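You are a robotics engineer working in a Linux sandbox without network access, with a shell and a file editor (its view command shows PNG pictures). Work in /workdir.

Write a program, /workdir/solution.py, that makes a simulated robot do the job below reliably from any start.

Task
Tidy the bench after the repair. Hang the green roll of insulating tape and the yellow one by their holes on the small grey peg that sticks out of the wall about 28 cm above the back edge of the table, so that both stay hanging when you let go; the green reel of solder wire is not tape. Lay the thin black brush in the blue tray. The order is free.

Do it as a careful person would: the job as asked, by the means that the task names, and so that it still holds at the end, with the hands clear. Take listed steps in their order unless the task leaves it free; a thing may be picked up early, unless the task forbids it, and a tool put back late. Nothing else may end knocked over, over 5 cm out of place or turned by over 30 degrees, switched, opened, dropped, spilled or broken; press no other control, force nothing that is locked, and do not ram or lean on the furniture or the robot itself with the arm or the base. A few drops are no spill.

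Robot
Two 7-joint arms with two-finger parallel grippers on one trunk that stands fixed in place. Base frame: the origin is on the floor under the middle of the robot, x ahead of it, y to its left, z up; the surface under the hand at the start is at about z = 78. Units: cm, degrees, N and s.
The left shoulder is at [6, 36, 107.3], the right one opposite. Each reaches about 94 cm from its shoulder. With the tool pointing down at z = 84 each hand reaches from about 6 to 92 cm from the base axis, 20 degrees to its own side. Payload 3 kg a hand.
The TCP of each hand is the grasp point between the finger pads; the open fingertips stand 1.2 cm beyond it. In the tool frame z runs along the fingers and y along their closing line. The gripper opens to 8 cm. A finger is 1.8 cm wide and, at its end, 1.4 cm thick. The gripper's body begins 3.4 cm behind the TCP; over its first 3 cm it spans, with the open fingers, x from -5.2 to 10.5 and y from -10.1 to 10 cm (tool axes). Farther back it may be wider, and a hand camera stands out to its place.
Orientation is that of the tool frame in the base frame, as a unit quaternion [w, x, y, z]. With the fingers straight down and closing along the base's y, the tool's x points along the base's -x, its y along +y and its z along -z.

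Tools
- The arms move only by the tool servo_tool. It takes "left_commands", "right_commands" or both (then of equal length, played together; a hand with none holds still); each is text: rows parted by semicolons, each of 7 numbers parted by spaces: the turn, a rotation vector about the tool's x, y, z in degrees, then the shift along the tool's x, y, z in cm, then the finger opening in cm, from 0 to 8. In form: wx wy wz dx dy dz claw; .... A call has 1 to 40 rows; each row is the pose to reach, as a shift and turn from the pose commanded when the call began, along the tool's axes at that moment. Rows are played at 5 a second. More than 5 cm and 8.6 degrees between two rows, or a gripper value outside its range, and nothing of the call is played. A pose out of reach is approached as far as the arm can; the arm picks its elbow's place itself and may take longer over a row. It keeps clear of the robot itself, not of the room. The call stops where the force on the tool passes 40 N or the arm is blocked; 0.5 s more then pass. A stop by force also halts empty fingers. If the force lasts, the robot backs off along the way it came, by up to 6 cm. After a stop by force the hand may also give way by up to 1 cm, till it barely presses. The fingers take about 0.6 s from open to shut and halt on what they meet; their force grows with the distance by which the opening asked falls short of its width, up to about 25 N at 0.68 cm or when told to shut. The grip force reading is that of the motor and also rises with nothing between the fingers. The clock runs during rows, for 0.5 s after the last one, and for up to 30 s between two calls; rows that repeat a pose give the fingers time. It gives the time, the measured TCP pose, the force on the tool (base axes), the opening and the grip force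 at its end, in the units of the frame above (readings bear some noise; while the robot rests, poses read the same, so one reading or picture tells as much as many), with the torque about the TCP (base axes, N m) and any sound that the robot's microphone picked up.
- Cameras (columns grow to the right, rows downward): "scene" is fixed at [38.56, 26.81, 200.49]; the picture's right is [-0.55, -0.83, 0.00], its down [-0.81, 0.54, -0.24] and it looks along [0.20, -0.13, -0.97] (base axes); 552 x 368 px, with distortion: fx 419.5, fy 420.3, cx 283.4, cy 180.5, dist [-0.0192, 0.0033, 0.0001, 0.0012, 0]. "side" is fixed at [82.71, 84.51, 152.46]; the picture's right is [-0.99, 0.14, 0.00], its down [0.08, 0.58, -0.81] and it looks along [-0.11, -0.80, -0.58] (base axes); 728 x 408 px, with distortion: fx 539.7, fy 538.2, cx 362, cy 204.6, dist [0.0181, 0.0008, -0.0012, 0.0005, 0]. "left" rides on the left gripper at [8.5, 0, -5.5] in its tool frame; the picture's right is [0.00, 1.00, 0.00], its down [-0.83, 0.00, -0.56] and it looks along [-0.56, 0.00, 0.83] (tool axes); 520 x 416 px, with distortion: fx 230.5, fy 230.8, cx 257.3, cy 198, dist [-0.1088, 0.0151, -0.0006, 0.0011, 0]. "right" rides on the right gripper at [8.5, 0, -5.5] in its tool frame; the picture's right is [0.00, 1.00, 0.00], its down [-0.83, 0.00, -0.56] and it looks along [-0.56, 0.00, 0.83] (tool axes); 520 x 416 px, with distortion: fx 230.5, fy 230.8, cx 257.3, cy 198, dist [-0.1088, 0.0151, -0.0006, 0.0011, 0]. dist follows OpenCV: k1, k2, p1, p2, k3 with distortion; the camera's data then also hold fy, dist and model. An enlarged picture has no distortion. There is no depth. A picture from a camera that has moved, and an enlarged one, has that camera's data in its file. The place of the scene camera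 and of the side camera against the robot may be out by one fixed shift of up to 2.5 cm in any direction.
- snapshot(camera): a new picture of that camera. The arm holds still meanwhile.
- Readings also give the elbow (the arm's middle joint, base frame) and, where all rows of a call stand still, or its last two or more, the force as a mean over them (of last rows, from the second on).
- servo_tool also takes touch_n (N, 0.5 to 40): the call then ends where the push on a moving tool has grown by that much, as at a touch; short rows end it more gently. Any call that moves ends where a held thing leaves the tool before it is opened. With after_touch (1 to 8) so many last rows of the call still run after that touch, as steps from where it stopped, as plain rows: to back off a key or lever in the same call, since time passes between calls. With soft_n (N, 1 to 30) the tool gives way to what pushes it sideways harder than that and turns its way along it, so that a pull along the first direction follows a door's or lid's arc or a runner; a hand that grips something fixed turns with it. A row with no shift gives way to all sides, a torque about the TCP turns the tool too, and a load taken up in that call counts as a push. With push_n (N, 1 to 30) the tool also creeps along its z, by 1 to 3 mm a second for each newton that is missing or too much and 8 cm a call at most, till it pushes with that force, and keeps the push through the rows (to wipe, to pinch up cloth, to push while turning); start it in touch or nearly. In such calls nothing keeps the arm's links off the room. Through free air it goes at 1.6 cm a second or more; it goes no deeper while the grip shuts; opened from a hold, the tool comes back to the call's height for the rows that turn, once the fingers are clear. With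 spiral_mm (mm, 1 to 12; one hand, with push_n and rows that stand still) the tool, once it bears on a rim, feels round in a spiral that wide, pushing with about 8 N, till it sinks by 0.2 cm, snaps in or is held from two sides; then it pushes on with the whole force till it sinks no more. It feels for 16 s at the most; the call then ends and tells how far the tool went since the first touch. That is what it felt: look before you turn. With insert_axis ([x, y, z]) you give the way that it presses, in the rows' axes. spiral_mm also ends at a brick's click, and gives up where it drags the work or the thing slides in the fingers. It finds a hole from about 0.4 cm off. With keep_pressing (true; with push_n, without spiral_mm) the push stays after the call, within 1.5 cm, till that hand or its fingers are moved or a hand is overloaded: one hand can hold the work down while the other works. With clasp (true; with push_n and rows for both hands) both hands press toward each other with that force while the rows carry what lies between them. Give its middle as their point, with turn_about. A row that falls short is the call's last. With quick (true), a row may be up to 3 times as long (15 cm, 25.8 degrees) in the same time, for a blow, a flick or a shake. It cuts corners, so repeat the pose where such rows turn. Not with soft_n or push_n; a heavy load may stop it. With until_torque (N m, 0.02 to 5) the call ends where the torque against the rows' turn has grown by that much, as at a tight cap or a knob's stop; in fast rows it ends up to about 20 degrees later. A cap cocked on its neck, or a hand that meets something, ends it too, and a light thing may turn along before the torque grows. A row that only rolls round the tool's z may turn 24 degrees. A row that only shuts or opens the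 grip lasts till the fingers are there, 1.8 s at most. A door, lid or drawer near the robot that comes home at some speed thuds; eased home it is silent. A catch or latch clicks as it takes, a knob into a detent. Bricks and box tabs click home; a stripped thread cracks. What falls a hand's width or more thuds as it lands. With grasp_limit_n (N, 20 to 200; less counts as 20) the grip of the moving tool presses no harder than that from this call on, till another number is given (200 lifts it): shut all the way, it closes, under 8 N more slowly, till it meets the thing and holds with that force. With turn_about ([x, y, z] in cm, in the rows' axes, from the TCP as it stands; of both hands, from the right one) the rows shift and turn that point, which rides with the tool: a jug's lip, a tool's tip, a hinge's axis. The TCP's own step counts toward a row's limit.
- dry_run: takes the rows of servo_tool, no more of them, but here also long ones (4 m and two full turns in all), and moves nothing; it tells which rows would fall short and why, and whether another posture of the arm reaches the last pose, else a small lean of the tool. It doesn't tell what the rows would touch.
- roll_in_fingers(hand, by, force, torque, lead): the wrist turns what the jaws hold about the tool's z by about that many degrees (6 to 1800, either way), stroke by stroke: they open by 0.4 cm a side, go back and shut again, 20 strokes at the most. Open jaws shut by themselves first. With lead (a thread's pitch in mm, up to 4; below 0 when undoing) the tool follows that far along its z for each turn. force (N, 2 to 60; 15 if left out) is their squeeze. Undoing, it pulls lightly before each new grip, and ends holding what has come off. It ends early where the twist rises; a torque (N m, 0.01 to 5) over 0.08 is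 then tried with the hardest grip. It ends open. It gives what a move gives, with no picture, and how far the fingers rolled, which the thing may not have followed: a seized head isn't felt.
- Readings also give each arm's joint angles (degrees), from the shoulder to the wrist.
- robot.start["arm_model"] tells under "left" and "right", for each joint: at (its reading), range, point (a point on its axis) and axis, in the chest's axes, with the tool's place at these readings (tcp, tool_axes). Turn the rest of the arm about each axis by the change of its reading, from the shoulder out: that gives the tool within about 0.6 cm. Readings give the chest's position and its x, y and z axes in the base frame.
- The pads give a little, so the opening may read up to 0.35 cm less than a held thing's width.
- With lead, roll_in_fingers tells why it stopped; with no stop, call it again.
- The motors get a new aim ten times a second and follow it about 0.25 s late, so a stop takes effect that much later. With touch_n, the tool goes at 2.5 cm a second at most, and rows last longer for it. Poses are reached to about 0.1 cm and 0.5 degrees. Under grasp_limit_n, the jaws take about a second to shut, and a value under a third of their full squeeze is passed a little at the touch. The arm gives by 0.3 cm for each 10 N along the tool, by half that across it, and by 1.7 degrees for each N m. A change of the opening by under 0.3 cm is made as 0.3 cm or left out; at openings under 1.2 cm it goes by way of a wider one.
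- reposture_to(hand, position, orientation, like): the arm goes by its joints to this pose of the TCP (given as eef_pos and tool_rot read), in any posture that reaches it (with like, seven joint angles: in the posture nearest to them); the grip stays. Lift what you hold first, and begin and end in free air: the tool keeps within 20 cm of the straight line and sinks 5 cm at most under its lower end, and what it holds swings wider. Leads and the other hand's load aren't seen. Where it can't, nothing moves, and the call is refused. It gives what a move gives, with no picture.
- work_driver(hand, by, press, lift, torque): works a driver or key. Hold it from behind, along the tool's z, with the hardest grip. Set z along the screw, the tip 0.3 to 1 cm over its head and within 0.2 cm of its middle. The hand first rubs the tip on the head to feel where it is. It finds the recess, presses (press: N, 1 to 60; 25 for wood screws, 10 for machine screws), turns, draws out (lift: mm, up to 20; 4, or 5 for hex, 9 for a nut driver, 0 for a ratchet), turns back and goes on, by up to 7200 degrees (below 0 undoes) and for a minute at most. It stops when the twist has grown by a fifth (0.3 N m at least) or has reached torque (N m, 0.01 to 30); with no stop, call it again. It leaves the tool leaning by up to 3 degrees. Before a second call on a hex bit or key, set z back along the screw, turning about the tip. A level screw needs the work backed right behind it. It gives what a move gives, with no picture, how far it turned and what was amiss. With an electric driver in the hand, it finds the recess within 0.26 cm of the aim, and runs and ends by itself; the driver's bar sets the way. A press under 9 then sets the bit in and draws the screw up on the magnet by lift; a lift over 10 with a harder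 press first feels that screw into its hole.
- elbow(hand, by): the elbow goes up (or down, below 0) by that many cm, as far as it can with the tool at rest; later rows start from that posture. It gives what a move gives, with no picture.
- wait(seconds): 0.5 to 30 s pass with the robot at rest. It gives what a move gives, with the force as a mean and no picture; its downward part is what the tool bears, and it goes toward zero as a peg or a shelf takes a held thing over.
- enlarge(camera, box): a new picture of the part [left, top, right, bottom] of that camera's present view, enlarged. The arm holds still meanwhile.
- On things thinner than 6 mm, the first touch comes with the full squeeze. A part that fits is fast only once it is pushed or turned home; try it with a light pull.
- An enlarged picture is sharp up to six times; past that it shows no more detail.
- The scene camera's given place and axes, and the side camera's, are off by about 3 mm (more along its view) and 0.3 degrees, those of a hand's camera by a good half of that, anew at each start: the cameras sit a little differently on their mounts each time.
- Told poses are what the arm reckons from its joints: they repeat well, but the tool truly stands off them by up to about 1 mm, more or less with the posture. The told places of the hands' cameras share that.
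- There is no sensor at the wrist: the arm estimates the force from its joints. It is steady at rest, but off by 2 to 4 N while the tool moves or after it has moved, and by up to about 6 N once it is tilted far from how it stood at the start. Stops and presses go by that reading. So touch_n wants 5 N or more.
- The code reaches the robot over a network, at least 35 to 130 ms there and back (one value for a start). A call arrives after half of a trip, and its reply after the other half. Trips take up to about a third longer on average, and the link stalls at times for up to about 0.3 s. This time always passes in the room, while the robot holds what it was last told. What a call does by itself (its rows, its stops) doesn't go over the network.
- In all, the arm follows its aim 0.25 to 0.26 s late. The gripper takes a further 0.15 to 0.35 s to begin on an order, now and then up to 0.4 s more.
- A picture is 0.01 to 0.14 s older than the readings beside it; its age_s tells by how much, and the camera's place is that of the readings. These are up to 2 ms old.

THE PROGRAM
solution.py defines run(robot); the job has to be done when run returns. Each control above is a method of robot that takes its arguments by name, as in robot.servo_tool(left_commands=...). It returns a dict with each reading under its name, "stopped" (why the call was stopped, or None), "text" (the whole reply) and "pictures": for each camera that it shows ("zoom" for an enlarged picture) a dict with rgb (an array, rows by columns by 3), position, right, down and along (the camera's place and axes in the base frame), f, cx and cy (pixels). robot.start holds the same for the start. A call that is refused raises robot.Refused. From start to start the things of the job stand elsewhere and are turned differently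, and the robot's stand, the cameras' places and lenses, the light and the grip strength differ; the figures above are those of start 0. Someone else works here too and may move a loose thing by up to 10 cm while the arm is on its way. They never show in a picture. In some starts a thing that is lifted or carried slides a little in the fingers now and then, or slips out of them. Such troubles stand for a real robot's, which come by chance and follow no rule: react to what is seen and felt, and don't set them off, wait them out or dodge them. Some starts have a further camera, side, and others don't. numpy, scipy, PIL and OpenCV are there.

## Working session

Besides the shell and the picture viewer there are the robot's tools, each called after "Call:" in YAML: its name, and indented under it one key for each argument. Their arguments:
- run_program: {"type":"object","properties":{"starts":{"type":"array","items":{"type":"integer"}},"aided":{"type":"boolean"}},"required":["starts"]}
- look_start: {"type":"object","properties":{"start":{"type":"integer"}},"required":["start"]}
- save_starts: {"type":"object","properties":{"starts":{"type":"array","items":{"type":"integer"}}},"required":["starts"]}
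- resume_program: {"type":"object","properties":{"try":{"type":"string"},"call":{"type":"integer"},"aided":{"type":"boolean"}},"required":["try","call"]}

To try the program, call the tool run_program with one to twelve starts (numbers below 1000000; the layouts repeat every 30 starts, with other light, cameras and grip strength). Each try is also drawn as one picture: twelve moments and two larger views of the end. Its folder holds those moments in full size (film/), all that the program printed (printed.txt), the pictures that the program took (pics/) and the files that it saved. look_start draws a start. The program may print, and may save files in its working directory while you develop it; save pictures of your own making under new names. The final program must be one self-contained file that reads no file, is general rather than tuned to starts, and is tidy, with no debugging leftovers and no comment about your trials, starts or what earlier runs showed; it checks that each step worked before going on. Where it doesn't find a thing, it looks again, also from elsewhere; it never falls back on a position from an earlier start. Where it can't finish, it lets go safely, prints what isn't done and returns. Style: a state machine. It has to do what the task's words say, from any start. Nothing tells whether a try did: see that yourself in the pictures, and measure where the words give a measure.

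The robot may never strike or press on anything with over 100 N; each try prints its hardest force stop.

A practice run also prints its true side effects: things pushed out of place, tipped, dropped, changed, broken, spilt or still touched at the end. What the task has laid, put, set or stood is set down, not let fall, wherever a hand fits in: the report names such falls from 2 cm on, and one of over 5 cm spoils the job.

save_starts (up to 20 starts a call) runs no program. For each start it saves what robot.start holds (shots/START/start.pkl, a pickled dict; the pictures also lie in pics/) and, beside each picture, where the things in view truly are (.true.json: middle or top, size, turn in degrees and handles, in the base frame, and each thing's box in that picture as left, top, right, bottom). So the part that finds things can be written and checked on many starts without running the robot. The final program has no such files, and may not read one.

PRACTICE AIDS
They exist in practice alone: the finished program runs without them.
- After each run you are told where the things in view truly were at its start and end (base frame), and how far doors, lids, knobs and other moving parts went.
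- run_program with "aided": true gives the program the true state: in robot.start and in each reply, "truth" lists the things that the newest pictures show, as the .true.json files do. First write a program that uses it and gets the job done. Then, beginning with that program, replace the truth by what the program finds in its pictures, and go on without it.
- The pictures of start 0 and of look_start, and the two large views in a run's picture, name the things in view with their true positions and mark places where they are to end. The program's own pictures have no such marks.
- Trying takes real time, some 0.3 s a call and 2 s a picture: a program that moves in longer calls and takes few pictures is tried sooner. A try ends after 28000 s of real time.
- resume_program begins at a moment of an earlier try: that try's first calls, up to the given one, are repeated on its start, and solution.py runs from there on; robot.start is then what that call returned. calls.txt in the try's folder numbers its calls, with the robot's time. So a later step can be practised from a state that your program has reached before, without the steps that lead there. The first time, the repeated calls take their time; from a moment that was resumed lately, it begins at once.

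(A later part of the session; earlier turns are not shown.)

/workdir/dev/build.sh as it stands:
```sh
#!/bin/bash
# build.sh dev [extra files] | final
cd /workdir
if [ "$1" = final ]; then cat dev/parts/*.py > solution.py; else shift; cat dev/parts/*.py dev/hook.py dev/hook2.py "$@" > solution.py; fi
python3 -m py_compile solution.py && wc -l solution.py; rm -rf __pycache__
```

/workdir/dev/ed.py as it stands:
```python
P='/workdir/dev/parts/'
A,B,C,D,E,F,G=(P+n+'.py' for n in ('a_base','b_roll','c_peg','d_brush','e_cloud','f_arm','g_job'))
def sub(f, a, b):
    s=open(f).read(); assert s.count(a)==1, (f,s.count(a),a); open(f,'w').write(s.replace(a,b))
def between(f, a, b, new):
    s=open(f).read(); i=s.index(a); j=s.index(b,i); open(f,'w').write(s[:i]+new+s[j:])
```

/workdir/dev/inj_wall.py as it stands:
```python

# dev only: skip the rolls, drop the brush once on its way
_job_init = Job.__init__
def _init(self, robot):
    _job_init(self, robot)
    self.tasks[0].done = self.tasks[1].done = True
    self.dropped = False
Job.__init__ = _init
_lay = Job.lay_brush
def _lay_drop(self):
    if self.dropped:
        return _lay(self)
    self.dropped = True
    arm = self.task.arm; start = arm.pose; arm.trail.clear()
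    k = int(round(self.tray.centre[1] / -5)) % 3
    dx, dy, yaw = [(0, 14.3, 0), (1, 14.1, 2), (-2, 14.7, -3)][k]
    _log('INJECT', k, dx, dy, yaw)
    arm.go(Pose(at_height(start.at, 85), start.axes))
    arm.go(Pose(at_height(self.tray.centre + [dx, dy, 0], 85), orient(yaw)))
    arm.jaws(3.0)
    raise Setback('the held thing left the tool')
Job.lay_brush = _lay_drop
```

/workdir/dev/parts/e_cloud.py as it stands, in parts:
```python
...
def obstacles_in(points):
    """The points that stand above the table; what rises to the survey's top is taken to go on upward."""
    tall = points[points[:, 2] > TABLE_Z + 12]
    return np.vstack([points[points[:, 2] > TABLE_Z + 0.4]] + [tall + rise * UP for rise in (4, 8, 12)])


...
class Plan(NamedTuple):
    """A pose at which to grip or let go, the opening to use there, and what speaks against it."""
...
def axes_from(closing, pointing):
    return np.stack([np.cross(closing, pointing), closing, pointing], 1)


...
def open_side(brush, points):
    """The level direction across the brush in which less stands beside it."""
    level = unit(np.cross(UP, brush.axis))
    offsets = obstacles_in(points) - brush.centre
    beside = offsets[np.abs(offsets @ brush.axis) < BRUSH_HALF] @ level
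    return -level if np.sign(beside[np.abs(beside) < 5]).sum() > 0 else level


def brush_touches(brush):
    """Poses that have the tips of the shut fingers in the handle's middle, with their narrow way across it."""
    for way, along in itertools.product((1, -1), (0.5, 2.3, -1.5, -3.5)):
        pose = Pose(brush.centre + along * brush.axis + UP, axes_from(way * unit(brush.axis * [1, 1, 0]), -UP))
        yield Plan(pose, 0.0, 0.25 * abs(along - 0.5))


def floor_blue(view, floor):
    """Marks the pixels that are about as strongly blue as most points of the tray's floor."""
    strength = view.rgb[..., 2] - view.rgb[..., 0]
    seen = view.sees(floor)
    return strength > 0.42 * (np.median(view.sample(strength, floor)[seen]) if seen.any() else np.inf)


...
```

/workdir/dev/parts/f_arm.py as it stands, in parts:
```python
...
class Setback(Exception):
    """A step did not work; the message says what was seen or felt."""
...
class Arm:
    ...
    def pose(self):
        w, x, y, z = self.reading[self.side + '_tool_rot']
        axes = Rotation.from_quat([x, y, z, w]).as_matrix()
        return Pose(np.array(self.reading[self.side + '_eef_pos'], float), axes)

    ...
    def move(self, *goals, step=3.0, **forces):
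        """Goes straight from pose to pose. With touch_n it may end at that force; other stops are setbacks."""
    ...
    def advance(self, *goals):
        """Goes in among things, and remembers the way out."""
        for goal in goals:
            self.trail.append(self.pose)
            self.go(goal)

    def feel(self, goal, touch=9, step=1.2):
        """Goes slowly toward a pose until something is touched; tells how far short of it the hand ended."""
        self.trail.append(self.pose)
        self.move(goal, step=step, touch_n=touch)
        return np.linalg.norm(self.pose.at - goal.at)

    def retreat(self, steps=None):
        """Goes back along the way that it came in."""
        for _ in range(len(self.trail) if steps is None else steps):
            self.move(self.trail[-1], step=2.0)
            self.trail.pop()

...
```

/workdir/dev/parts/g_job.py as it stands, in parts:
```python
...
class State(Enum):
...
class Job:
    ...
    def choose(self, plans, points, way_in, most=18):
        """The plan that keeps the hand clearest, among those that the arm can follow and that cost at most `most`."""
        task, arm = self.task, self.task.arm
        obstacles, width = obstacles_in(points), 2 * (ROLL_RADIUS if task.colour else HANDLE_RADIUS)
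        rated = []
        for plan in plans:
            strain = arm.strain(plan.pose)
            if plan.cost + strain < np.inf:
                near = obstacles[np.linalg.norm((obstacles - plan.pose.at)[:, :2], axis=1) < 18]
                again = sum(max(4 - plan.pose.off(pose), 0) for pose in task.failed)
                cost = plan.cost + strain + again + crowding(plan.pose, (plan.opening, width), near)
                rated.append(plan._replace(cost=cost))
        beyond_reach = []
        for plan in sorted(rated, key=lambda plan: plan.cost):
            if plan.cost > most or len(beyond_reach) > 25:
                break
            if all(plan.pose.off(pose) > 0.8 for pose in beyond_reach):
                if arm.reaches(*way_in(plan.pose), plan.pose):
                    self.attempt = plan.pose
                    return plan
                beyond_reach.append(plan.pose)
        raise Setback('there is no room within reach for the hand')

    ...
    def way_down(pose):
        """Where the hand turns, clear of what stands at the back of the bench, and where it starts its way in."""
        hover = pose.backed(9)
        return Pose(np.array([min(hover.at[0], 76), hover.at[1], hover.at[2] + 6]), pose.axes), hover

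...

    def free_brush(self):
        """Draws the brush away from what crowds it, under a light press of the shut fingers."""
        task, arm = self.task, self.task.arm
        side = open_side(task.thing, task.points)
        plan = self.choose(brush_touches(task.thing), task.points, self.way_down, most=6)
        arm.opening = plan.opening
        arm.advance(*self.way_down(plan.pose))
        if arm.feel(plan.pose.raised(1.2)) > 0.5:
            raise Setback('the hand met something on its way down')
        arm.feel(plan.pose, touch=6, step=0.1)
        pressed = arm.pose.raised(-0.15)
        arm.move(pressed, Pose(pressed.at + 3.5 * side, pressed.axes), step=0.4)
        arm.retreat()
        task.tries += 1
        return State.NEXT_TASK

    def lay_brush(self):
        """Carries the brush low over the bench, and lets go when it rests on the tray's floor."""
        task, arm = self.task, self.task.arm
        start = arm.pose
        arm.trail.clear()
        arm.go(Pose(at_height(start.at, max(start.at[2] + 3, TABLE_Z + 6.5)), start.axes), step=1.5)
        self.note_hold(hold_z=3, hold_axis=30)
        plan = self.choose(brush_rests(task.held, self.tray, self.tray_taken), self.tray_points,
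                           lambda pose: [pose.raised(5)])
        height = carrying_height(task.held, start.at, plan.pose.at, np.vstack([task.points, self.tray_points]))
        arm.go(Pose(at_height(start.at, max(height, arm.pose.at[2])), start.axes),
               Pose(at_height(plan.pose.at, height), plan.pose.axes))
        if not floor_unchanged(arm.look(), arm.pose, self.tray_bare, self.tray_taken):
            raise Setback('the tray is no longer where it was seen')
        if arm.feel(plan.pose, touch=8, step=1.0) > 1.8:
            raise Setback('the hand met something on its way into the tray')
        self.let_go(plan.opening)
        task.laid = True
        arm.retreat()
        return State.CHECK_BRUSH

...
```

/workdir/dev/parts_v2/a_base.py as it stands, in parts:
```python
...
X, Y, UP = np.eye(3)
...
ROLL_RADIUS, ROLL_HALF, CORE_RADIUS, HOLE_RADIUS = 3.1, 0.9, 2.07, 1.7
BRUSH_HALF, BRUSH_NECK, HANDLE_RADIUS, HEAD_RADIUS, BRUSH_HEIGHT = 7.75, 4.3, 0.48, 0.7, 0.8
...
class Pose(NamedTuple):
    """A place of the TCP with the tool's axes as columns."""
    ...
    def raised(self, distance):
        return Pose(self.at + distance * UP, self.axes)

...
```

Call:
run_program:
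  starts: [10,9,16]
  aided: true

```text
start 10: the program ran to its end; ended at 1100 s after 885 calls; force stops 4, the hardest at 47 N; side effects: none; picture: runs/018_start10/film.png
truly, at the start (base frame, cm): insulating tape middle [74.2, 19.7, 78.9], turned 89.0 degrees; tape peg top [101.0, 25.0, 106.5], turned -90.0 degrees; insulating tape middle [66.5, 16.0, 78.9], turned -90.0 degrees; anti-static brush middle [30.3, -2.9, 78.7], turned -41.0 degrees; parts tray top [32.0, -37.0, 78.3], turned 0.0 degrees; yellow and red screwdriver middle [58.8, -9.3, 80.8], turned -75.0 degrees; remote number zero key middle [52.5, -11.4, 79.7], slid to -0.0 (shut 0.0, open 0.1); remote number eight key middle [53.6, -11.2, 79.7], slid to -0.0 (shut 0.0, open 0.1); remote list key middle [52.3, -9.8, 79.7], slid to -0.0 (shut 0.0, open 0.1); remote last key middle [52.7, -13.0, 79.7], slid to -0.0 (shut 0.0, open 0.1); remote number seven key middle [53.4, -9.7, 79.7], slid to -0.0 (shut 0.0, open 0.1); remote number nine key middle [53.8, -12.8, 79.7], slid to -0.0 (shut 0.0, open 0.1); remote number five key middle [54.7, -11.1, 79.7], slid to -0.0 (shut 0.0, open 0.1); remote number four key middle [54.6, -9.5, 79.7], slid to -0.0 (shut 0.0, open 0.1); remote number six key middle [54.9, -12.7, 79.7], slid to -0.0 (shut 0.0, open 0.1); remote number two key middle [55.9, -11.0, 79.7], slid to -0.0 (shut 0.0, open 0.1)
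truly, at the end (base frame, cm): insulating tape middle [74.2, 19.7, 78.9], turned 89.0 degrees; tape peg top [101.0, 25.0, 106.5], turned -90.0 degrees; insulating tape middle [66.5, 16.0, 78.9], turned -90.0 degrees; anti-static brush middle [33.4, -22.8, 78.6], turned -178.0 degrees; parts tray top [32.5, -36.6, 78.3], turned 2.0 degrees; ultrasonic bath lid middle [57.6, 65.0, 90.1], turned to -0.0 degrees (shut 0.0, open 105.0); heating plate middle [56.0, 33.5, 81.5], turned -90.0 degrees; charger start key middle [47.3, -46.3, 79.7], slid to -0.0 (shut 0.0, open 0.2); battery charger middle [53.5, -43.5, 79.9], turned -90.0 degrees; heating plate dial middle [48.6, 27.3, 81.1], turned to 0.0 degrees (shut 0.0, open 270.0); spare phone battery middle [50.0, -34.4, 78.2], turned -88.0 degrees; green circuit board middle [49.5, 50.5, 78.1], turned -10.0 degrees; ultrasonic bath start key middle [52.0, 60.2, 81.5], slid to -0.0 (shut 0.0, open 0.2); soldering iron middle [62.4, -58.5, 82.1], turned 90.0 degrees; polishing sponge middle [33.0, 45.0, 78.9]; soldering iron lead middle [58.8, -52.6, 78.8]
truly, parts that move: remote number zero key slides from 0 (shut) to 1 (open) mm: -0 at the start, -0 to -0 on the way, -0 at the end; remote number eight key slides from 0 (shut) to 1 (open) mm: -0 at the start, -0 to -0 on the way, -0 at the end; remote list key slides from 0 (shut) to 1 (open) mm: -0 at the start, -0 to -0 on the way, -0 at the end; remote last key slides from 0 (shut) to 1 (open) mm: -0 at the start, -0 to -0 on the way, -0 at the end; remote number seven key slides from 0 (shut) to 1 (open) mm: -0 at the start, -0 to -0 on the way, -0 at the end; remote number nine key slides from 0 (shut) to 1 (open) mm: -0 at the start, -0 to -0 on the way, -0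 at the end; remote number five key slides from 0 (shut) to 1 (open) mm: -0 at the start, -0 to -0 on the way, -0 at the end; remote number four key slides from 0 (shut) to 1 (open) mm: -0 at the start, -0 to -0 on the way, -0 at the end
Setback with the brush: it is not seen to lie where it did.
Setback with the brush: the held thing left the tool.
Setback with the brush: there is no room within reach for the hand.
Setback with the brush: there is no room within reach for the hand.
Setback with the brush: there is no room within reach for the hand.
Setback with the brush: there is no room within reach for the hand.
Setback with the brush: there is no room within reach for the hand.
Setback with the brush: there is no room within reach for the hand.
Setback with the brush: there is no room within reach for the hand.
Setback with the brush: there is no room within reach for the hand.
Setback with the brush: the tray is no longer where it was seen.
Setback with the brush: stopped in row 1 (right hand): the force on the tool passed its limit at 40 N (the readings are from after the stop).
Setback with the brush: the fingers did not close on it as they should.
Setback with the brush: there is no room within reach for the hand.
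Setback with the brush: it is not in sight.
Not done: the brush is not put away (it is not in sight).

start 9: the program ran to its end; ended at 261 s after 202 calls; force stops 0; side effects: none; picture: runs/018_start9/film.png
truly, at the start (base frame, cm): insulating tape middle [74.5, 21.5, 78.9], turned -90.0 degrees; tape peg top [101.0, 30.0, 106.5], turned -90.0 degrees; insulating tape middle [66.5, 21.0, 78.9], turned -90.0 degrees; anti-static brush middle [32.8, 7.1, 78.7], turned -23.0 degrees; parts tray top [32.0, -32.0, 78.3], turned 0.0 degrees; heating plate middle [56.0, 38.5, 81.5], turned -90.0 degrees; yellow and red screwdriver middle [58.8, -4.3, 80.8], turned -75.0 degrees; heating plate dial middle [48.6, 32.3, 81.1], turned to 0.0 degrees (shut 0.0, open 270.0); cell tester slider middle [52.3, 24.4, 80.7], slid to -0.0 (shut 0.0, open 0.4); remote channel down key middle [58.5, -7.2, 79.7], slid to -0.0 (shut 0.0, open 0.1); remote text key middle [57.3, -7.4, 79.7], slid to -0.0 (shut 0.0, open 0.1); remote number three key middle [56.0, -7.6, 79.7], slid to -0.0 (shut 0.0, open 0.1); remote number six key middle [54.9, -7.7, 79.7], slid to -0.0 (shut 0.0, open 0.1); remote exit key middle [61.5, -7.2, 79.7], slid to -0.0 (shut 0.0, open 0.1); remote mute key middle [57.1, -5.8, 79.7], slid to -0.0 (shut 0.0, open 0.1); remote number two key middle [55.9, -6.0, 79.7], slid to -0.0 (shut 0.0, open 0.1)
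truly, at the end (base frame, cm): insulating tape middle [74.5, 21.5, 78.9], turned -90.0 degrees; tape peg top [101.0, 30.0, 106.5], turned -90.0 degrees; insulating tape middle [66.5, 21.0, 78.9], turned -90.0 degrees; anti-static brush middle [36.9, -32.1, 79.1], turned 90.0 degrees; parts tray top [32.0, -32.1, 78.3], turned 0.0 degrees; heating plate middle [56.0, 38.5, 81.5], turned -90.0 degrees; heating plate dial middle [48.6, 32.3, 81.1], turned to 0.0 degrees (shut 0.0, open 270.0); charger start key middle [47.3, -41.3, 79.7], slid to -0.0 (shut 0.0, open 0.2); battery charger middle [53.5, -38.5, 79.9], turned -90.0 degrees; soldering iron middle [62.4, -53.5, 82.1], turned 90.0 degrees; soldering iron lead middle [58.8, -47.6, 78.8]; ultrasonic bath lid middle [57.6, 70.0, 90.1], turned to -0.0 degrees (shut 0.0, open 105.0); cell tester slider middle [52.3, 24.4, 80.7], slid to -0.0 (shut 0.0, open 0.4); spare phone battery middle [50.0, -29.4, 78.2], turned -88.0 degrees; green circuit board middle [49.5, 55.5, 78.1], turned -10.0 degrees; spare phone battery middle [32.0, -37.1, 78.6], turned 2.0 degrees
truly, parts that move: heating plate dial turns from 0 (shut) to 270 (open) degrees: 0 at the start, 0 to 0 on the way, 0 at the end; cell tester slider slides from 0 (shut) to 4 (open) mm: -0 at the start, -0 to -0 on the way, -0 at the end; remote channel down key slides from 0 (shut) to 1 (open) mm: -0 at the start, -0 to -0 on the way, -0 at the end; remote text key slides from 0 (shut) to 1 (open) mm: -0 at the start, -0 to -0 on the way, -0 at the end; remote number three key slides from 0 (shut) to 1 (open) mm: -0 at the start, -0 to -0 on the way, -0 at the end; remote number six key slides from 0 (shut) to 1 (open) mm: -0 at the start, -0 to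 -0 on the way, -0 at the end; remote exit key slides from 0 (shut) to 1 (open) mm: -0 at the start, -0 to -0 on the way, -0 at the end; remote mute key slides from 0 (shut) to 1 (open) mm: -0 at the start, -0 to -0 on the way, -0 at the end
Setback with the brush: the held thing left the tool.
Setback with the brush: there is no room within reach for the hand.
Setback with the brush: the hand met something on its way down.
Setback with the brush: there is no room within reach for the hand.

start 16: the program ran to its end; ended at 159 s after 119 calls; force stops 0; side effects: none; picture: runs/018_start16/film.png
truly, at the start (base frame, cm): insulating tape middle [74.5, 16.5, 78.9], turned -90.0 degrees; tape peg top [101.0, 25.0, 106.5], turned -90.0 degrees; insulating tape middle [66.5, 16.0, 78.9], turned -90.0 degrees; anti-static brush middle [35.2, 0.8, 78.7], turned -133.0 degrees; parts tray top [32.0, -37.0, 78.3], turned 0.0 degrees; heating plate middle [56.0, 33.5, 81.5], turned -90.0 degrees; spray bottle trigger middle [92.5, 40.7, 100.5], turned to -0.0 degrees (shut 0.0, open 20.0); heating plate dial middle [48.6, 27.3, 81.1], turned to 0.0 degrees (shut 0.0, open 270.0); glue spreader middle [56.8, -26.1, 78.6], turned -88.0 degrees; yellow and red screwdriver middle [58.8, -9.3, 80.8], turned -75.0 degrees; brown leather phone sleeve middle [66.6, -24.5, 78.2], turned -102.0 degrees; press crank middle [81.5, 49.9, 90.2], turned to 0.0 degrees (shut 0.0, open 1440.0); cell tester slider middle [52.3, 19.4, 80.7], slid to -0.0 (shut 0.0, open 0.4); remote exit key middle [61.5, -12.2, 79.7], slid to -0.0 (shut 0.0, open 0.1); remote play key middle [64.2, -11.8, 79.7], slid to -0.0 (shut 0.0, open 0.1); screen glue pot middle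 [66.5, -35.5, 78.6], turned -90.0 degrees
truly, at the end (base frame, cm): insulating tape middle [74.5, 16.5, 78.9], turned -90.0 degrees; tape peg top [101.0, 25.0, 106.5], turned -90.0 degrees; insulating tape middle [66.5, 16.0, 78.9], turned -90.0 degrees; anti-static brush middle [37.3, -37.7, 79.1], turned -89.0 degrees; parts tray top [32.0, -37.0, 78.3], turned 0.0 degrees; ultrasonic bath lid middle [57.6, 65.0, 90.1], turned to -0.0 degrees (shut 0.0, open 105.0); heating plate middle [56.0, 33.5, 81.5], turned -90.0 degrees; charger start key middle [47.3, -46.3, 79.7], slid to -0.0 (shut 0.0, open 0.2); battery charger middle [53.5, -43.5, 79.9], turned -90.0 degrees; heating plate dial middle [48.6, 27.3, 81.1], turned to 0.0 degrees (shut 0.0, open 270.0); spare phone battery middle [50.0, -34.4, 78.2], turned -88.0 degrees; green circuit board middle [49.5, 50.5, 78.1], turned -10.0 degrees; ultrasonic bath start key middle [52.0, 60.2, 81.5], slid to -0.0 (shut 0.0, open 0.2); soldering iron middle [62.4, -58.5, 82.1], turned 90.0 degrees; soldering iron lead middle [58.8, -52.6, 78.8]; polishing sponge middle [33.0, 45.0, 78.9]
truly, parts that move: spray bottle trigger turns from 0 (shut) to 20 (open) degrees: -0 at the start, -0 to -0 on the way, -0 at the end; heating plate dial turns from 0 (shut) to 270 (open) degrees: 0 at the start, 0 to 0 on the way, 0 at the end; press crank turns from 0 (shut) to 1440 (open) degrees: 0 at the start, 0 to 0 on the way, 0 at the end; cell tester slider slides from 0 (shut) to 4 (open) mm: -0 at the start, -0 to -0 on the way, -0 at the end; remote exit key slides from 0 (shut) to 1 (open) mm: -0 at the start, -0 to -0 on the way, -0 at the end; remote play key slides from 0 (shut) to 1 (open) mm: -0 at the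 start, -0 to -0 on the way, -0 at the end; ultrasonic bath lid turns from 0 (shut) to 105 (open) degrees: -0 at the start, -0 to -0 on the way, -0 at the end; ultrasonic bath start key slides from 0 (shut) to 2 (open) mm: -0 at the start, -0 to -0 on the way, -0 at the end
Setback with the brush: the held thing left the tool.
```

```bash
cd /workdir; for r in 018_start10 018_start9 018_start16; do echo == $r; sed -n '/INJECT/,$p' runs/$r/log.txt | awk '/^STATE/{s=$2} (s=="free_brush" && !/STATE/)||/found|SETBACK|plan|  tray /' | cut -c1-150 | sed -e 's/\[[-0-9, ]*\] F/F/' | head -70; done
```

```text
== 018_start10
!! SETBACK LAY_BRUSH the held thing left the tool
   tray [ 31.85 -37.05  81.5 ] [1. 0. 0.] 0.81
   found [ 33.34 -23.62  78.8 ] [ 1.    0.01 -0.  ] 0.6
!! SETBACK FREE_BRUSH there is no room within reach for the hand
   tray [ 31.85 -37.05  81.5 ] [1. 0. 0.] 0.83
   found [ 33.32 -23.6   78.8 ] [ 1.    0.01 -0.  ] 0.56
!! SETBACK FREE_BRUSH there is no room within reach for the hand
   tray [ 31.85 -37.05  81.5 ] [1. 0. 0.] 0.81
   found [ 33.37 -23.6   78.8 ] [ 1.    0.01 -0.  ] 0.52
!! SETBACK FREE_BRUSH there is no room within reach for the hand
   tray [ 31.85 -37.05  81.5 ] [ 1.    -0.017  0.   ] 0.83
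   found [ 33.3 -23.6  78.8] [ 1.    0.01 -0.  ] 0.56
!! SETBACK FREE_BRUSH there is no room within reach for the hand
   tray [ 31.85 -37.05  81.5 ] [1. 0. 0.] 0.82
   found [ 33.19 -23.59  78.8 ] [ 1.    0.01 -0.  ] 0.53
!! SETBACK FREE_BRUSH there is no room within reach for the hand
   tray [ 31.85 -37.05  81.5 ] [1. 0. 0.] 0.83
   found [ 33.31 -23.65  78.8 ] [ 1.  0. -0.] 0.54
!! SETBACK FREE_BRUSH there is no room within reach for the hand
   tray [ 31.85 -37.05  81.5 ] [1. 0. 0.] 0.83
   found [ 33.39 -23.6   78.8 ] [ 1.    0.01 -0.  ] 0.52
!! SETBACK FREE_BRUSH there is no room within reach for the hand
   tray [ 31.85 -37.05  81.5 ] [1. 0. 0.] 0.82
   found [ 33.37 -23.66  78.8 ] [ 1.  0. -0.] 0.55
!! SETBACK FREE_BRUSH there is no room within reach for the hand
   tray [ 31.85 -37.05  81.5 ] [1. 0. 0.] 0.81
   found [ 33.24 -23.61  78.8 ] [ 1.  0. -0.] 0.56
   plan [ 33.74 -23.61  79.4 ] yaw 0 z [-0. -0. -1.] 3.6 cost 5.84
   plan [ 36.65 -36.25  79.65] yaw -90 z [ 0.  0. -1.] 1.9 cost 0.37
!! SETBACK LAY_BRUSH the tray is no longer where it was seen
   tray [ 32.1 -36.9  81.5] [1. 0. 0.] 0.83
   found [ 33.36 -23.51  78.8 ] [ 1.    0.01 -0.  ] 0.55
   plan [ 33.86 -23.5   79.4 ] yaw 1 z [-0. -0. -1.] 3.6 cost 5.2
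!! SETBACK LAY_BRUSH stopped in row 1 (right hand): the force on the tool passed its limit at 40 N (the readings are from after the stop)
   tray [ 32.35 -36.65  81.5 ] [1.    0.017 0.   ] 0.84
   found [ 33.44 -23.27  78.8 ] [ 1.    0.03 -0.  ] 0.55
   plan [ 33.94 -23.26  79.8 ] yaw 2 z [-0. -0. -1.] 3.6 cost 5.6
!! SETBACK GRIP_BRUSH the fingers did not close on it as they should
   tray [ 32.35 -36.5   81.5 ] [0.999 0.035 0.   ] 0.84
   found [ 33.38 -23.14  78.8 ] [ 1.    0.04 -0.  ] 0.54
!! SETBACK FREE_BRUSH there is no room within reach for the hand
   tray [ 32.5 -36.5  81.5] [0.999 0.035 0.   ] 0.82
!! SETBACK FIND_BRUSH it is not in sight
== 018_start9
!! SETBACK LAY_BRUSH the held thing left the tool
   tray [ 32.  -32.1  81.5] [ 1.    -0.017  0.   ] 0.82
   found [ 31.33 -18.18  78.8 ] [1.   0.01 0.  ] 0.9
!! SETBACK FREE_BRUSH there is no room within reach for the hand
   tray [ 32.   -32.25  81.5 ] [1. 0. 0.] 0.82
   found [ 31.34 -18.17  78.8 ] [1.   0.01 0.  ] 0.89
   plan [ 31.84 -18.16  79.8 ] yaw 91 z [-0. -0. -1.] 0.0 cost 4.51
  #91 servo r 113.4 [31.9, -18.16, 94.8] w 0.0 F [1.4, -1.7, -0.4] 
  #92 servo r 114.5 [31.87, -18.2, 88.84] w 0.0 F [1.1, -0.7, -0.4] 
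  #93 servo r 117.7 [31.82, -18.12, 83.23] w 0.0 F [3.0, -0.1, -2.0] stopped in row 6 (right hand): the force on the to
!! SETBACK FREE_BRUSH the hand met something on its way down
   tray [ 32.   -32.25  81.5 ] [1. 0. 0.] 0.82
   found [ 31.32 -18.17  78.8 ] [1.   0.01 0.  ] 0.91
!! SETBACK FREE_BRUSH there is no room within reach for the hand
   tray [ 32.   -32.25  81.5 ] [ 1.    -0.017  0.   ] 0.8
   found [ 31.32 -18.16  78.8 ] [1.   0.01 0.  ] 0.9
   plan [ 33.62 -18.14  79.8 ] yaw 91 z [-0. -0. -1.] 0.0 cost 5.85
  #149 servo r 189.0 [33.6, -18.14, 94.84] w 0.0 F [1.3, -0.6, -0.5] 
  #150 servo r 190.1 [33.53, -18.21, 88.76] w 0.0 F [1.8, -0.2, 1.1] 
  #151 servo r 193.8 [33.69, -18.09, 81.05] w 0.0 F [2.8, -2.1, -1.6] 
  #152 servo r 195.7 [33.69, -18.08, 80.65] w 0.0 F [1.9, -1.4, -1.8] stopped in row 7 (right hand): the force on the tool
      truth part[32.0, -32.1, 78.3]/0/None part[32.0, -32.1, 80.0]/0/0
  #153 servo r 198.3 [33.65, -14.66, 80.61] w 0.0 F [0.8, -5.5, 5.7] 
      truth anti[31.3, -15.0, 78.7]/1/0
  #154 servo r 199.2 [33.67, -18.04, 80.9] w 0.0 F [2.9, 0.7, -1.8] 
      truth anti[31.3, -15.4, 78.7]/1/0
  #155 servo r 200.6 [33.57, -18.18, 88.76] w 0.0 F [1.7, -1.6, -1.6] 
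  #156 servo r 201.9 [33.59, -18.13, 94.83] w 0.0 F [1.5, -0.8, -1.2] 
  #157 servo r 205.2 [31.82, -18.07, 103.11] w 0.0 F [1.7, -0.9, -1.6] 
   tray [ 32.   -32.25  81.5 ] [1. 0. 0.] 0.84
   found [ 31.37 -15.57  78.8 ] [1.   0.02 0.  ] 0.99
   plan [ 31.87 -15.56  79.4 ] yaw 1 z [ 0.  0. -1.] 2.2 cost 3.42
   plan [ 36.8  -31.45  79.65] yaw 90 z [ 0.  0. -1.] 1.9 cost 0.36
== 018_start16
!! SETBACK LAY_BRUSH the held thing left the tool
   tray [ 32.15 -36.8   81.5 ] [ 1.    -0.017  0.   ] 0.8
   found [ 33.59 -22.53  78.8 ] [-1.   -0.03  0.  ] 0.96
   plan [ 35.09 -22.49  79.8 ] yaw 92 z [-0. -0. -1.] 0.0 cost 1.5
  #66 servo r 85.7 [35.16, -22.42, 94.85] w 0.0 F [-2.4, -1.3, 1.3] 
  #67 servo r 87.0 [34.95, -22.52, 88.74] w 0.0 F [-0.2, -1.7, 0.9] 
  #68 servo r 90.7 [35.14, -22.42, 81.0] w 0.0 F [-1.3, 0.6, 0.8] 
  #69 servo r 92.7 [35.12, -22.47, 80.61] w 0.0 F [-1.4, -0.2, 0.8] stopped in row 8 (right hand): the force on the tool c
  #70 servo r 95.3 [35.1, -18.98, 80.61] w 0.0 F [-0.5, -3.7, 3.0] 
      truth anti[33.6, -19.7, 78.7]/-178/0
  #71 servo r 97.1 [35.1, -22.31, 80.78] w 0.0 F [-2.7, -1.0, 0.2] 
      truth anti[33.6, -20.1, 78.7]/-178/0
  #72 servo r 98.5 [34.9, -22.54, 88.78] w 0.0 F [-1.6, -0.9, -1.8] 
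  #73 servo r 99.8 [35.3, -22.5, 94.82] w 0.0 F [-1.8, -0.2, -0.5] 
  #74 servo r 103.2 [33.91, -22.48, 103.13] w 0.0 F [0.4, 0.3, -1.4] 
   tray [ 32.  -36.8  81.5] [1. 0. 0.] 0.85
   found [ 33.69 -19.97  78.8 ] [-1.   -0.03  0.  ] 0.99
   plan [ 35.19 -19.93  79.4 ] yaw 2 z [-0. -0. -1.] 2.2 cost 2.14
   plan [ 37.2  -36.    79.65] yaw 90 z [ 0.  0. -1.] 1.9 cost 0.53
```

```bash
cd /workdir; cat > /tmp/e.py <<'EOF'
exec(open('/workdir/dev/ed.py').read())
sub(G, "obstacles, width = obstacles_in(points), 2 * (ROLL_RADIUS if task.colour else HANDLE_RADIUS)", "obstacles, shut = obstacles_in(points), 2 * ROLL_RADIUS if task.colour else 0.0")
sub(G, "(plan.opening, width), near)", "(plan.opening, shut), near)")
between(G, '    def free_brush(self):', '    def lay_brush(self):', '''    def free_brush(self):
        """Draws the brush away from what crowds it, under a light press of the shut fingers."""
        task, arm = self.task, self.task.arm
        side = open_side(task.thing, task.points)
        plan = self.choose(brush_touches(task.thing, side), task.points, self.way_down, most=6)
        arm.opening = plan.opening
        arm.advance(*self.way_down(plan.pose))
        if arm.feel(plan.pose.raised(1.3), step=0.4) > 0.5:
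            raise Setback('the hand met something on its way down')
        arm.move(plan.pose, step=0.1, touch_n=6)
        pressed = arm.pose.raised(-0.15)
        drawn = Pose(pressed.at + 4 * side, pressed.axes)
        arm.move(pressed, drawn, drawn.raised(2), step=0.4)
        arm.retreat()
        task.tries += 1
        return State.NEXT_TASK

''')
between(E, 'def brush_touches(', 'def floor_blue(', '''def brush_touches(brush, side):
    """Poses that have the shut fingertips a little below the handle's top, with their narrow way across it."""
    for way, along, aside in itertools.product((1, -1), (0.5, 2.3, -1.5, -3.5), (0, 0.3, 0.6, 0.9)):
        at = brush.centre + along * brush.axis + aside * side + UP
        yield Plan(Pose(at, axes_from(way * np.cross(side, UP), -UP)), 0.0, 0.25 * abs(along - 0.5) + 2 * aside)


''')
EOF
python3 /tmp/e.py; dev/build.sh dev dev/inj_wall.py
```

```text
1529 solution.py
```

Call:
run_program:
  starts: [10,9]
  aided: true

```text
start 10: the program ran to its end; ended at 247 s after 197 calls; force stops 1, the hardest at 41 N; side effects: none; picture: runs/019_start10/film.png
truly, at the start (base frame, cm): insulating tape middle [74.2, 19.7, 78.9], turned 89.0 degrees; tape peg top [101.0, 25.0, 106.5], turned -90.0 degrees; insulating tape middle [66.5, 16.0, 78.9], turned -90.0 degrees; anti-static brush middle [30.3, -2.9, 78.7], turned -41.0 degrees; parts tray top [32.0, -37.0, 78.3], turned 0.0 degrees; yellow and red screwdriver middle [58.8, -9.3, 80.8], turned -75.0 degrees; remote number zero key middle [52.5, -11.4, 79.7], slid to -0.0 (shut 0.0, open 0.1); remote number eight key middle [53.6, -11.2, 79.7], slid to -0.0 (shut 0.0, open 0.1); remote list key middle [52.3, -9.8, 79.7], slid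 to -0.0 (shut 0.0, open 0.1); remote last key middle [52.7, -13.0, 79.7], slid to -0.0 (shut 0.0, open 0.1); remote number seven key middle [53.4, -9.7, 79.7], slid to -0.0 (shut 0.0, open 0.1); remote number nine key middle [53.8, -12.8, 79.7], slid to -0.0 (shut 0.0, open 0.1); remote number five key middle [54.7, -11.1, 79.7], slid to -0.0 (shut 0.0, open 0.1); remote number four key middle [54.6, -9.5, 79.7], slid to -0.0 (shut 0.0, open 0.1); remote number six key middle [54.9, -12.7, 79.7], slid to -0.0 (shut 0.0, open 0.1); remote number two key middle [55.9, -11.0, 79.7], slid to -0.0 (shut 0.0, open 0.1)
truly, at the end (base frame, cm): insulating tape middle [74.2, 19.7, 78.9], turned 89.0 degrees; tape peg top [101.0, 25.0, 106.5], turned -90.0 degrees; insulating tape middle [66.5, 16.0, 78.9], turned -90.0 degrees; anti-static brush middle [37.6, -39.4, 79.0], turned -90.0 degrees; parts tray top [32.0, -37.0, 78.3], turned 0.0 degrees; ultrasonic bath lid middle [57.6, 65.0, 90.1], turned to -0.0 degrees (shut 0.0, open 105.0); heating plate middle [56.0, 33.5, 81.5], turned -90.0 degrees; charger start key middle [47.3, -46.3, 79.7], slid to -0.0 (shut 0.0, open 0.2); battery charger middle [53.5, -43.5, 79.9], turned -90.0 degrees; heating plate dial middle [48.6, 27.3, 81.1], turned to 0.0 degrees (shut 0.0, open 270.0); spare phone battery middle [50.0, -34.4, 78.2], turned -88.0 degrees; green circuit board middle [49.5, 50.5, 78.1], turned -10.0 degrees; ultrasonic bath start key middle [52.0, 60.2, 81.5], slid to -0.0 (shut 0.0, open 0.2); soldering iron middle [62.4, -58.5, 82.1], turned 90.0 degrees; polishing sponge middle [33.0, 45.0, 78.9]; soldering iron lead middle [58.8, -52.6, 78.8]
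truly, parts that move: remote number zero key slides from 0 (shut) to 1 (open) mm: -0 at the start, -0 to -0 on the way, -0 at the end; remote number eight key slides from 0 (shut) to 1 (open) mm: -0 at the start, -0 to -0 on the way, -0 at the end; remote list key slides from 0 (shut) to 1 (open) mm: -0 at the start, -0 to -0 on the way, -0 at the end; remote last key slides from 0 (shut) to 1 (open) mm: -0 at the start, -0 to -0 on the way, -0 at the end; remote number seven key slides from 0 (shut) to 1 (open) mm: -0 at the start, -0 to -0 on the way, -0 at the end; remote number nine key slides from 0 (shut) to 1 (open) mm: -0 at the start, -0 to -0 on the way, -0 at the end; remote number five key slides from 0 (shut) to 1 (open) mm: -0 at the start, -0 to -0 on the way, -0 at the end; remote number four key slides from 0 (shut) to 1 (open) mm: -0 at the start, -0 to -0 on the way, -0 at the end
Setback with the brush: the held thing left the tool.
Setback with the brush: stopped in row 9 (right hand): the force on the tool passed its limit at 41 N (the readings are from after the stop).
Setback with the brush: it is not seen to lie where it did.

start 9: the program ran to its end; ended at 163 s after 130 calls; force stops 0; side effects: none; picture: runs/019_start9/film.png
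truly, at the start (base frame, cm): insulating tape middle [74.5, 21.5, 78.9], turned -90.0 degrees; tape peg top [101.0, 30.0, 106.5], turned -90.0 degrees; insulating tape middle [66.5, 21.0, 78.9], turned -90.0 degrees; anti-static brush middle [32.8, 7.1, 78.7], turned -23.0 degrees; parts tray top [32.0, -32.0, 78.3], turned 0.0 degrees; heating plate middle [56.0, 38.5, 81.5], turned -90.0 degrees; yellow and red screwdriver middle [58.8, -4.3, 80.8], turned -75.0 degrees; heating plate dial middle [48.6, 32.3, 81.1], turned to 0.0 degrees (shut 0.0, open 270.0); cell tester slider middle [52.3, 24.4, 80.7], slid to -0.0 (shut 0.0, open 0.4); remote channel down key middle [58.5, -7.2, 79.7], slid to -0.0 (shut 0.0, open 0.1); remote text key middle [57.3, -7.4, 79.7], slid to -0.0 (shut 0.0, open 0.1); remote number three key middle [56.0, -7.6, 79.7], slid to -0.0 (shut 0.0, open 0.1); remote number six key middle [54.9, -7.7, 79.7], slid to -0.0 (shut 0.0, open 0.1); remote exit key middle [61.5, -7.2, 79.7], slid to -0.0 (shut 0.0, open 0.1); remote mute key middle [57.1, -5.8, 79.7], slid to -0.0 (shut 0.0, open 0.1); remote number two key middle [55.9, -6.0, 79.7], slid to -0.0 (shut 0.0, open 0.1)
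truly, at the end (base frame, cm): insulating tape middle [74.5, 21.5, 78.9], turned -90.0 degrees; tape peg top [101.0, 30.0, 106.5], turned -90.0 degrees; insulating tape middle [66.5, 21.0, 78.9], turned -90.0 degrees; anti-static brush middle [37.2, -31.6, 79.0], turned 90.0 degrees; parts tray top [32.0, -32.1, 78.3], turned 0.0 degrees; heating plate middle [56.0, 38.5, 81.5], turned -90.0 degrees; heating plate dial middle [48.6, 32.3, 81.1], turned to 0.0 degrees (shut 0.0, open 270.0); charger start key middle [47.3, -41.3, 79.7], slid to -0.0 (shut 0.0, open 0.2); battery charger middle [53.5, -38.5, 79.9], turned -90.0 degrees; soldering iron middle [62.4, -53.5, 82.1], turned 90.0 degrees; soldering iron lead middle [58.8, -47.6, 78.8]; ultrasonic bath lid middle [57.6, 70.0, 90.1], turned to -0.0 degrees (shut 0.0, open 105.0); cell tester slider middle [52.3, 24.4, 80.7], slid to -0.0 (shut 0.0, open 0.4); spare phone battery middle [50.0, -29.4, 78.2], turned -88.0 degrees; green circuit board middle [49.5, 55.5, 78.1], turned -10.0 degrees; spare phone battery middle [32.0, -37.1, 78.6], turned 2.0 degrees
truly, parts that move: heating plate dial turns from 0 (shut) to 270 (open) degrees: 0 at the start, 0 to 0 on the way, 0 at the end; cell tester slider slides from 0 (shut) to 4 (open) mm: -0 at the start, -0 to -0 on the way, -0 at the end; remote channel down key slides from 0 (shut) to 1 (open) mm: -0 at the start, -0 to -0 on the way, -0 at the end; remote text key slides from 0 (shut) to 1 (open) mm: -0 at the start, -0 to -0 on the way, -0 at the end; remote number three key slides from 0 (shut) to 1 (open) mm: -0 at the start, -0 to -0 on the way, -0 at the end; remote number six key slides from 0 (shut) to 1 (open) mm: -0 at the start, -0 to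 -0 on the way, -0 at the end; remote exit key slides from 0 (shut) to 1 (open) mm: -0 at the start, -0 to -0 on the way, -0 at the end; remote mute key slides from 0 (shut) to 1 (open) mm: -0 at the start, -0 to -0 on the way, -0 at the end
Setback with the brush: the held thing left the tool.
```

```bash
cd /workdir; for r in 019_start10 019_start9; do echo == $r; sed -n '/INJECT/,$p' runs/$r/log.txt | awk '/^STATE/{s=$2} (s=="free_brush" && !/STATE/)||/found|SETBACK|plan|  tray |stopped/' | cut -c1-170 | head -70; done
```

```text
== 019_start10
!! SETBACK LAY_BRUSH the held thing left the tool
   tray [ 31.85 -37.05  81.5 ] [1. 0. 0.] 0.79
   found [ 33.34 -21.35  78.8 ] [-1.   -0.05  0.  ] 0.76
   plan [ 32.84 -21.37  79.8 ] yaw 93 z [-0. -0. -1.] 0.0 cost 0.2
  #87 servo r 109.5 [32.84, -21.37, 94.73] w 0.0 [63, -40, -41, 169, -34, 49, -40] F [-0.7, -1.2, 1.9] 
  #88 servo r 110.5 [32.83, -21.46, 88.86] w 0.0 [65, -26, -47, 171, -36, 33, -40] F [-1.4, -0.2, 1.4] 
  #89 servo r 115.2 [32.8, -21.21, 81.04] w 0.0 [90, 2, -57, 172, 12, 8, -72] F [-0.6, 0.3, 0.4] 
  #90 servo r 117.6 [32.83, -21.32, 80.37] w 0.0 [84, 5, -46, 170, 31, 7, -86] F [-1.3, -1.3, 5.6] stopped in row 9 (right hand): the force on the tool changed by as much
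  #91 servo r 119.9 [32.87, -18.95, 80.39] w 0.0 [85, 7, -44, 168, 31, 9, -83] F [-0.8, -0.3, 1.7] stopped in row 9 (right hand): the force on the tool passed its limit a
      truth anti[33.7, -19.3, 78.6]/-178/90
!! SETBACK FREE_BRUSH stopped in row 9 (right hand): the force on the tool passed its limit at 41 N (the readings are from after the stop)
   tray [ 32.   -37.05  81.5 ] [1. 0. 0.] 0.82
   found [ 33.7  -18.94  78.8 ] [-1.   -0.05  0.  ] 0.68
   plan [ 33.2  -18.96  79.4 ] yaw 3 z [-0. -0. -1.] 3.6 cost 0.09
!! SETBACK GRIP_BRUSH it is not seen to lie where it did
   tray [ 31.85 -37.05  81.5 ] [1. 0. 0.] 0.82
   found [ 33.71 -18.95  78.8 ] [-1.   -0.04  0.  ] 0.73
   plan [ 37.2 -18.8  79.4] yaw 3 z [-0. -0. -1.] 3.6 cost 1.25
   plan [ 37.05 -35.85  79.65] yaw 90 z [ 0.  0. -1.] 1.9 cost 0.38
  #190 servo r 237.4 [37.13, -35.8, 79.78] w 0.5 [48, 8, -36, 168, 39, 7, -118] F [-0.4, 0.6, 1.7] stopped in row 6 (right hand): the force on the tool changed by as much
== 019_start9
!! SETBACK LAY_BRUSH the held thing left the tool
   tray [ 32.15 -32.1   81.5 ] [1. 0. 0.] 0.83
   found [ 31.32 -18.34  78.8 ] [ 1.   -0.02  0.  ] 0.87
   plan [ 31.84 -17.45  79.8 ] yaw 89 z [-0. -0. -1.] 0.0 cost 2.15
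  #66 servo r 81.4 [31.81, -17.45, 94.78] w 0.0 [40, -30, -5, 168, -4, 42, -51] F [2.1, 0.2, -0.3] 
  #67 servo r 82.3 [31.84, -17.45, 88.82] w 0.0 [40, -18, -5, 171, -4, 27, -51] F [1.6, -1.2, -0.3] 
  #68 servo r 86.9 [31.87, -17.39, 81.11] w 0.0 [41, 2, -5, 170, 0, 8, -53] F [2.6, 0.2, 0.3] 
  #69 servo r 89.1 [31.84, -17.46, 80.65] w 0.0 [40, 3, -4, 170, 4, 7, -56] F [4.0, -0.1, -0.3] stopped in row 8 (right hand): the force on the tool changed by as much as
      truth anti[31.2, -18.2, 78.7]/-1/0
  #70 servo r 93.0 [31.92, -13.4, 82.49] w 0.0 [44, 1, -3, 166, 1, 13, -49] F [1.8, -1.0, -3.5] 
      truth anti[31.4, -15.9, 78.6]/0/90
  #71 servo r 94.4 [31.92, -17.56, 88.75] w 0.0 [39, -18, -5, 171, -3, 27, -51] F [1.2, -0.8, -1.4] 
  #72 servo r 95.7 [31.81, -17.33, 94.79] w 0.0 [39, -30, -4, 168, -4, 42, -51] F [1.7, -1.5, -2.6] 
  #73 servo r 98.9 [31.82, -18.28, 103.18] w 0.0 [22, -36, 9, 156, 11, 68, 24] F [2.3, -2.2, -1.7] 
   tray [ 32.   -32.25  81.5 ] [1. 0. 0.] 0.85
   found [ 31.34 -15.8   78.8 ] [ 1.   -0.03 -0.  ] 0.77
   plan [ 31.84 -15.82  79.8 ] yaw -2 z [-0.  0. -1.] 2.2 cost 5.15
  #115 servo r 143.8 [31.96, -15.69, 80.21] w 2.22 [22, 6, 13, 167, -10, 7, 47] F [0.2, -1.4, 2.0] stopped in row 8 (right hand): the force on the tool changed by as much
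   plan [ 36.8  -31.05  79.65] yaw 90 z [ 0.  0. -1.] 1.9 cost 0.38
  #123 servo r 153.9 [36.8, -31.05, 80.5] w 0.51 [25, 3, -14, 171, 8, 6, -87] F [1.4, -2.2, -1.4] stopped in row 7 (right hand): the force on the tool changed by as much 
```

```bash
cd /workdir; dev/build.sh dev
```

```text
1507 solution.py
```

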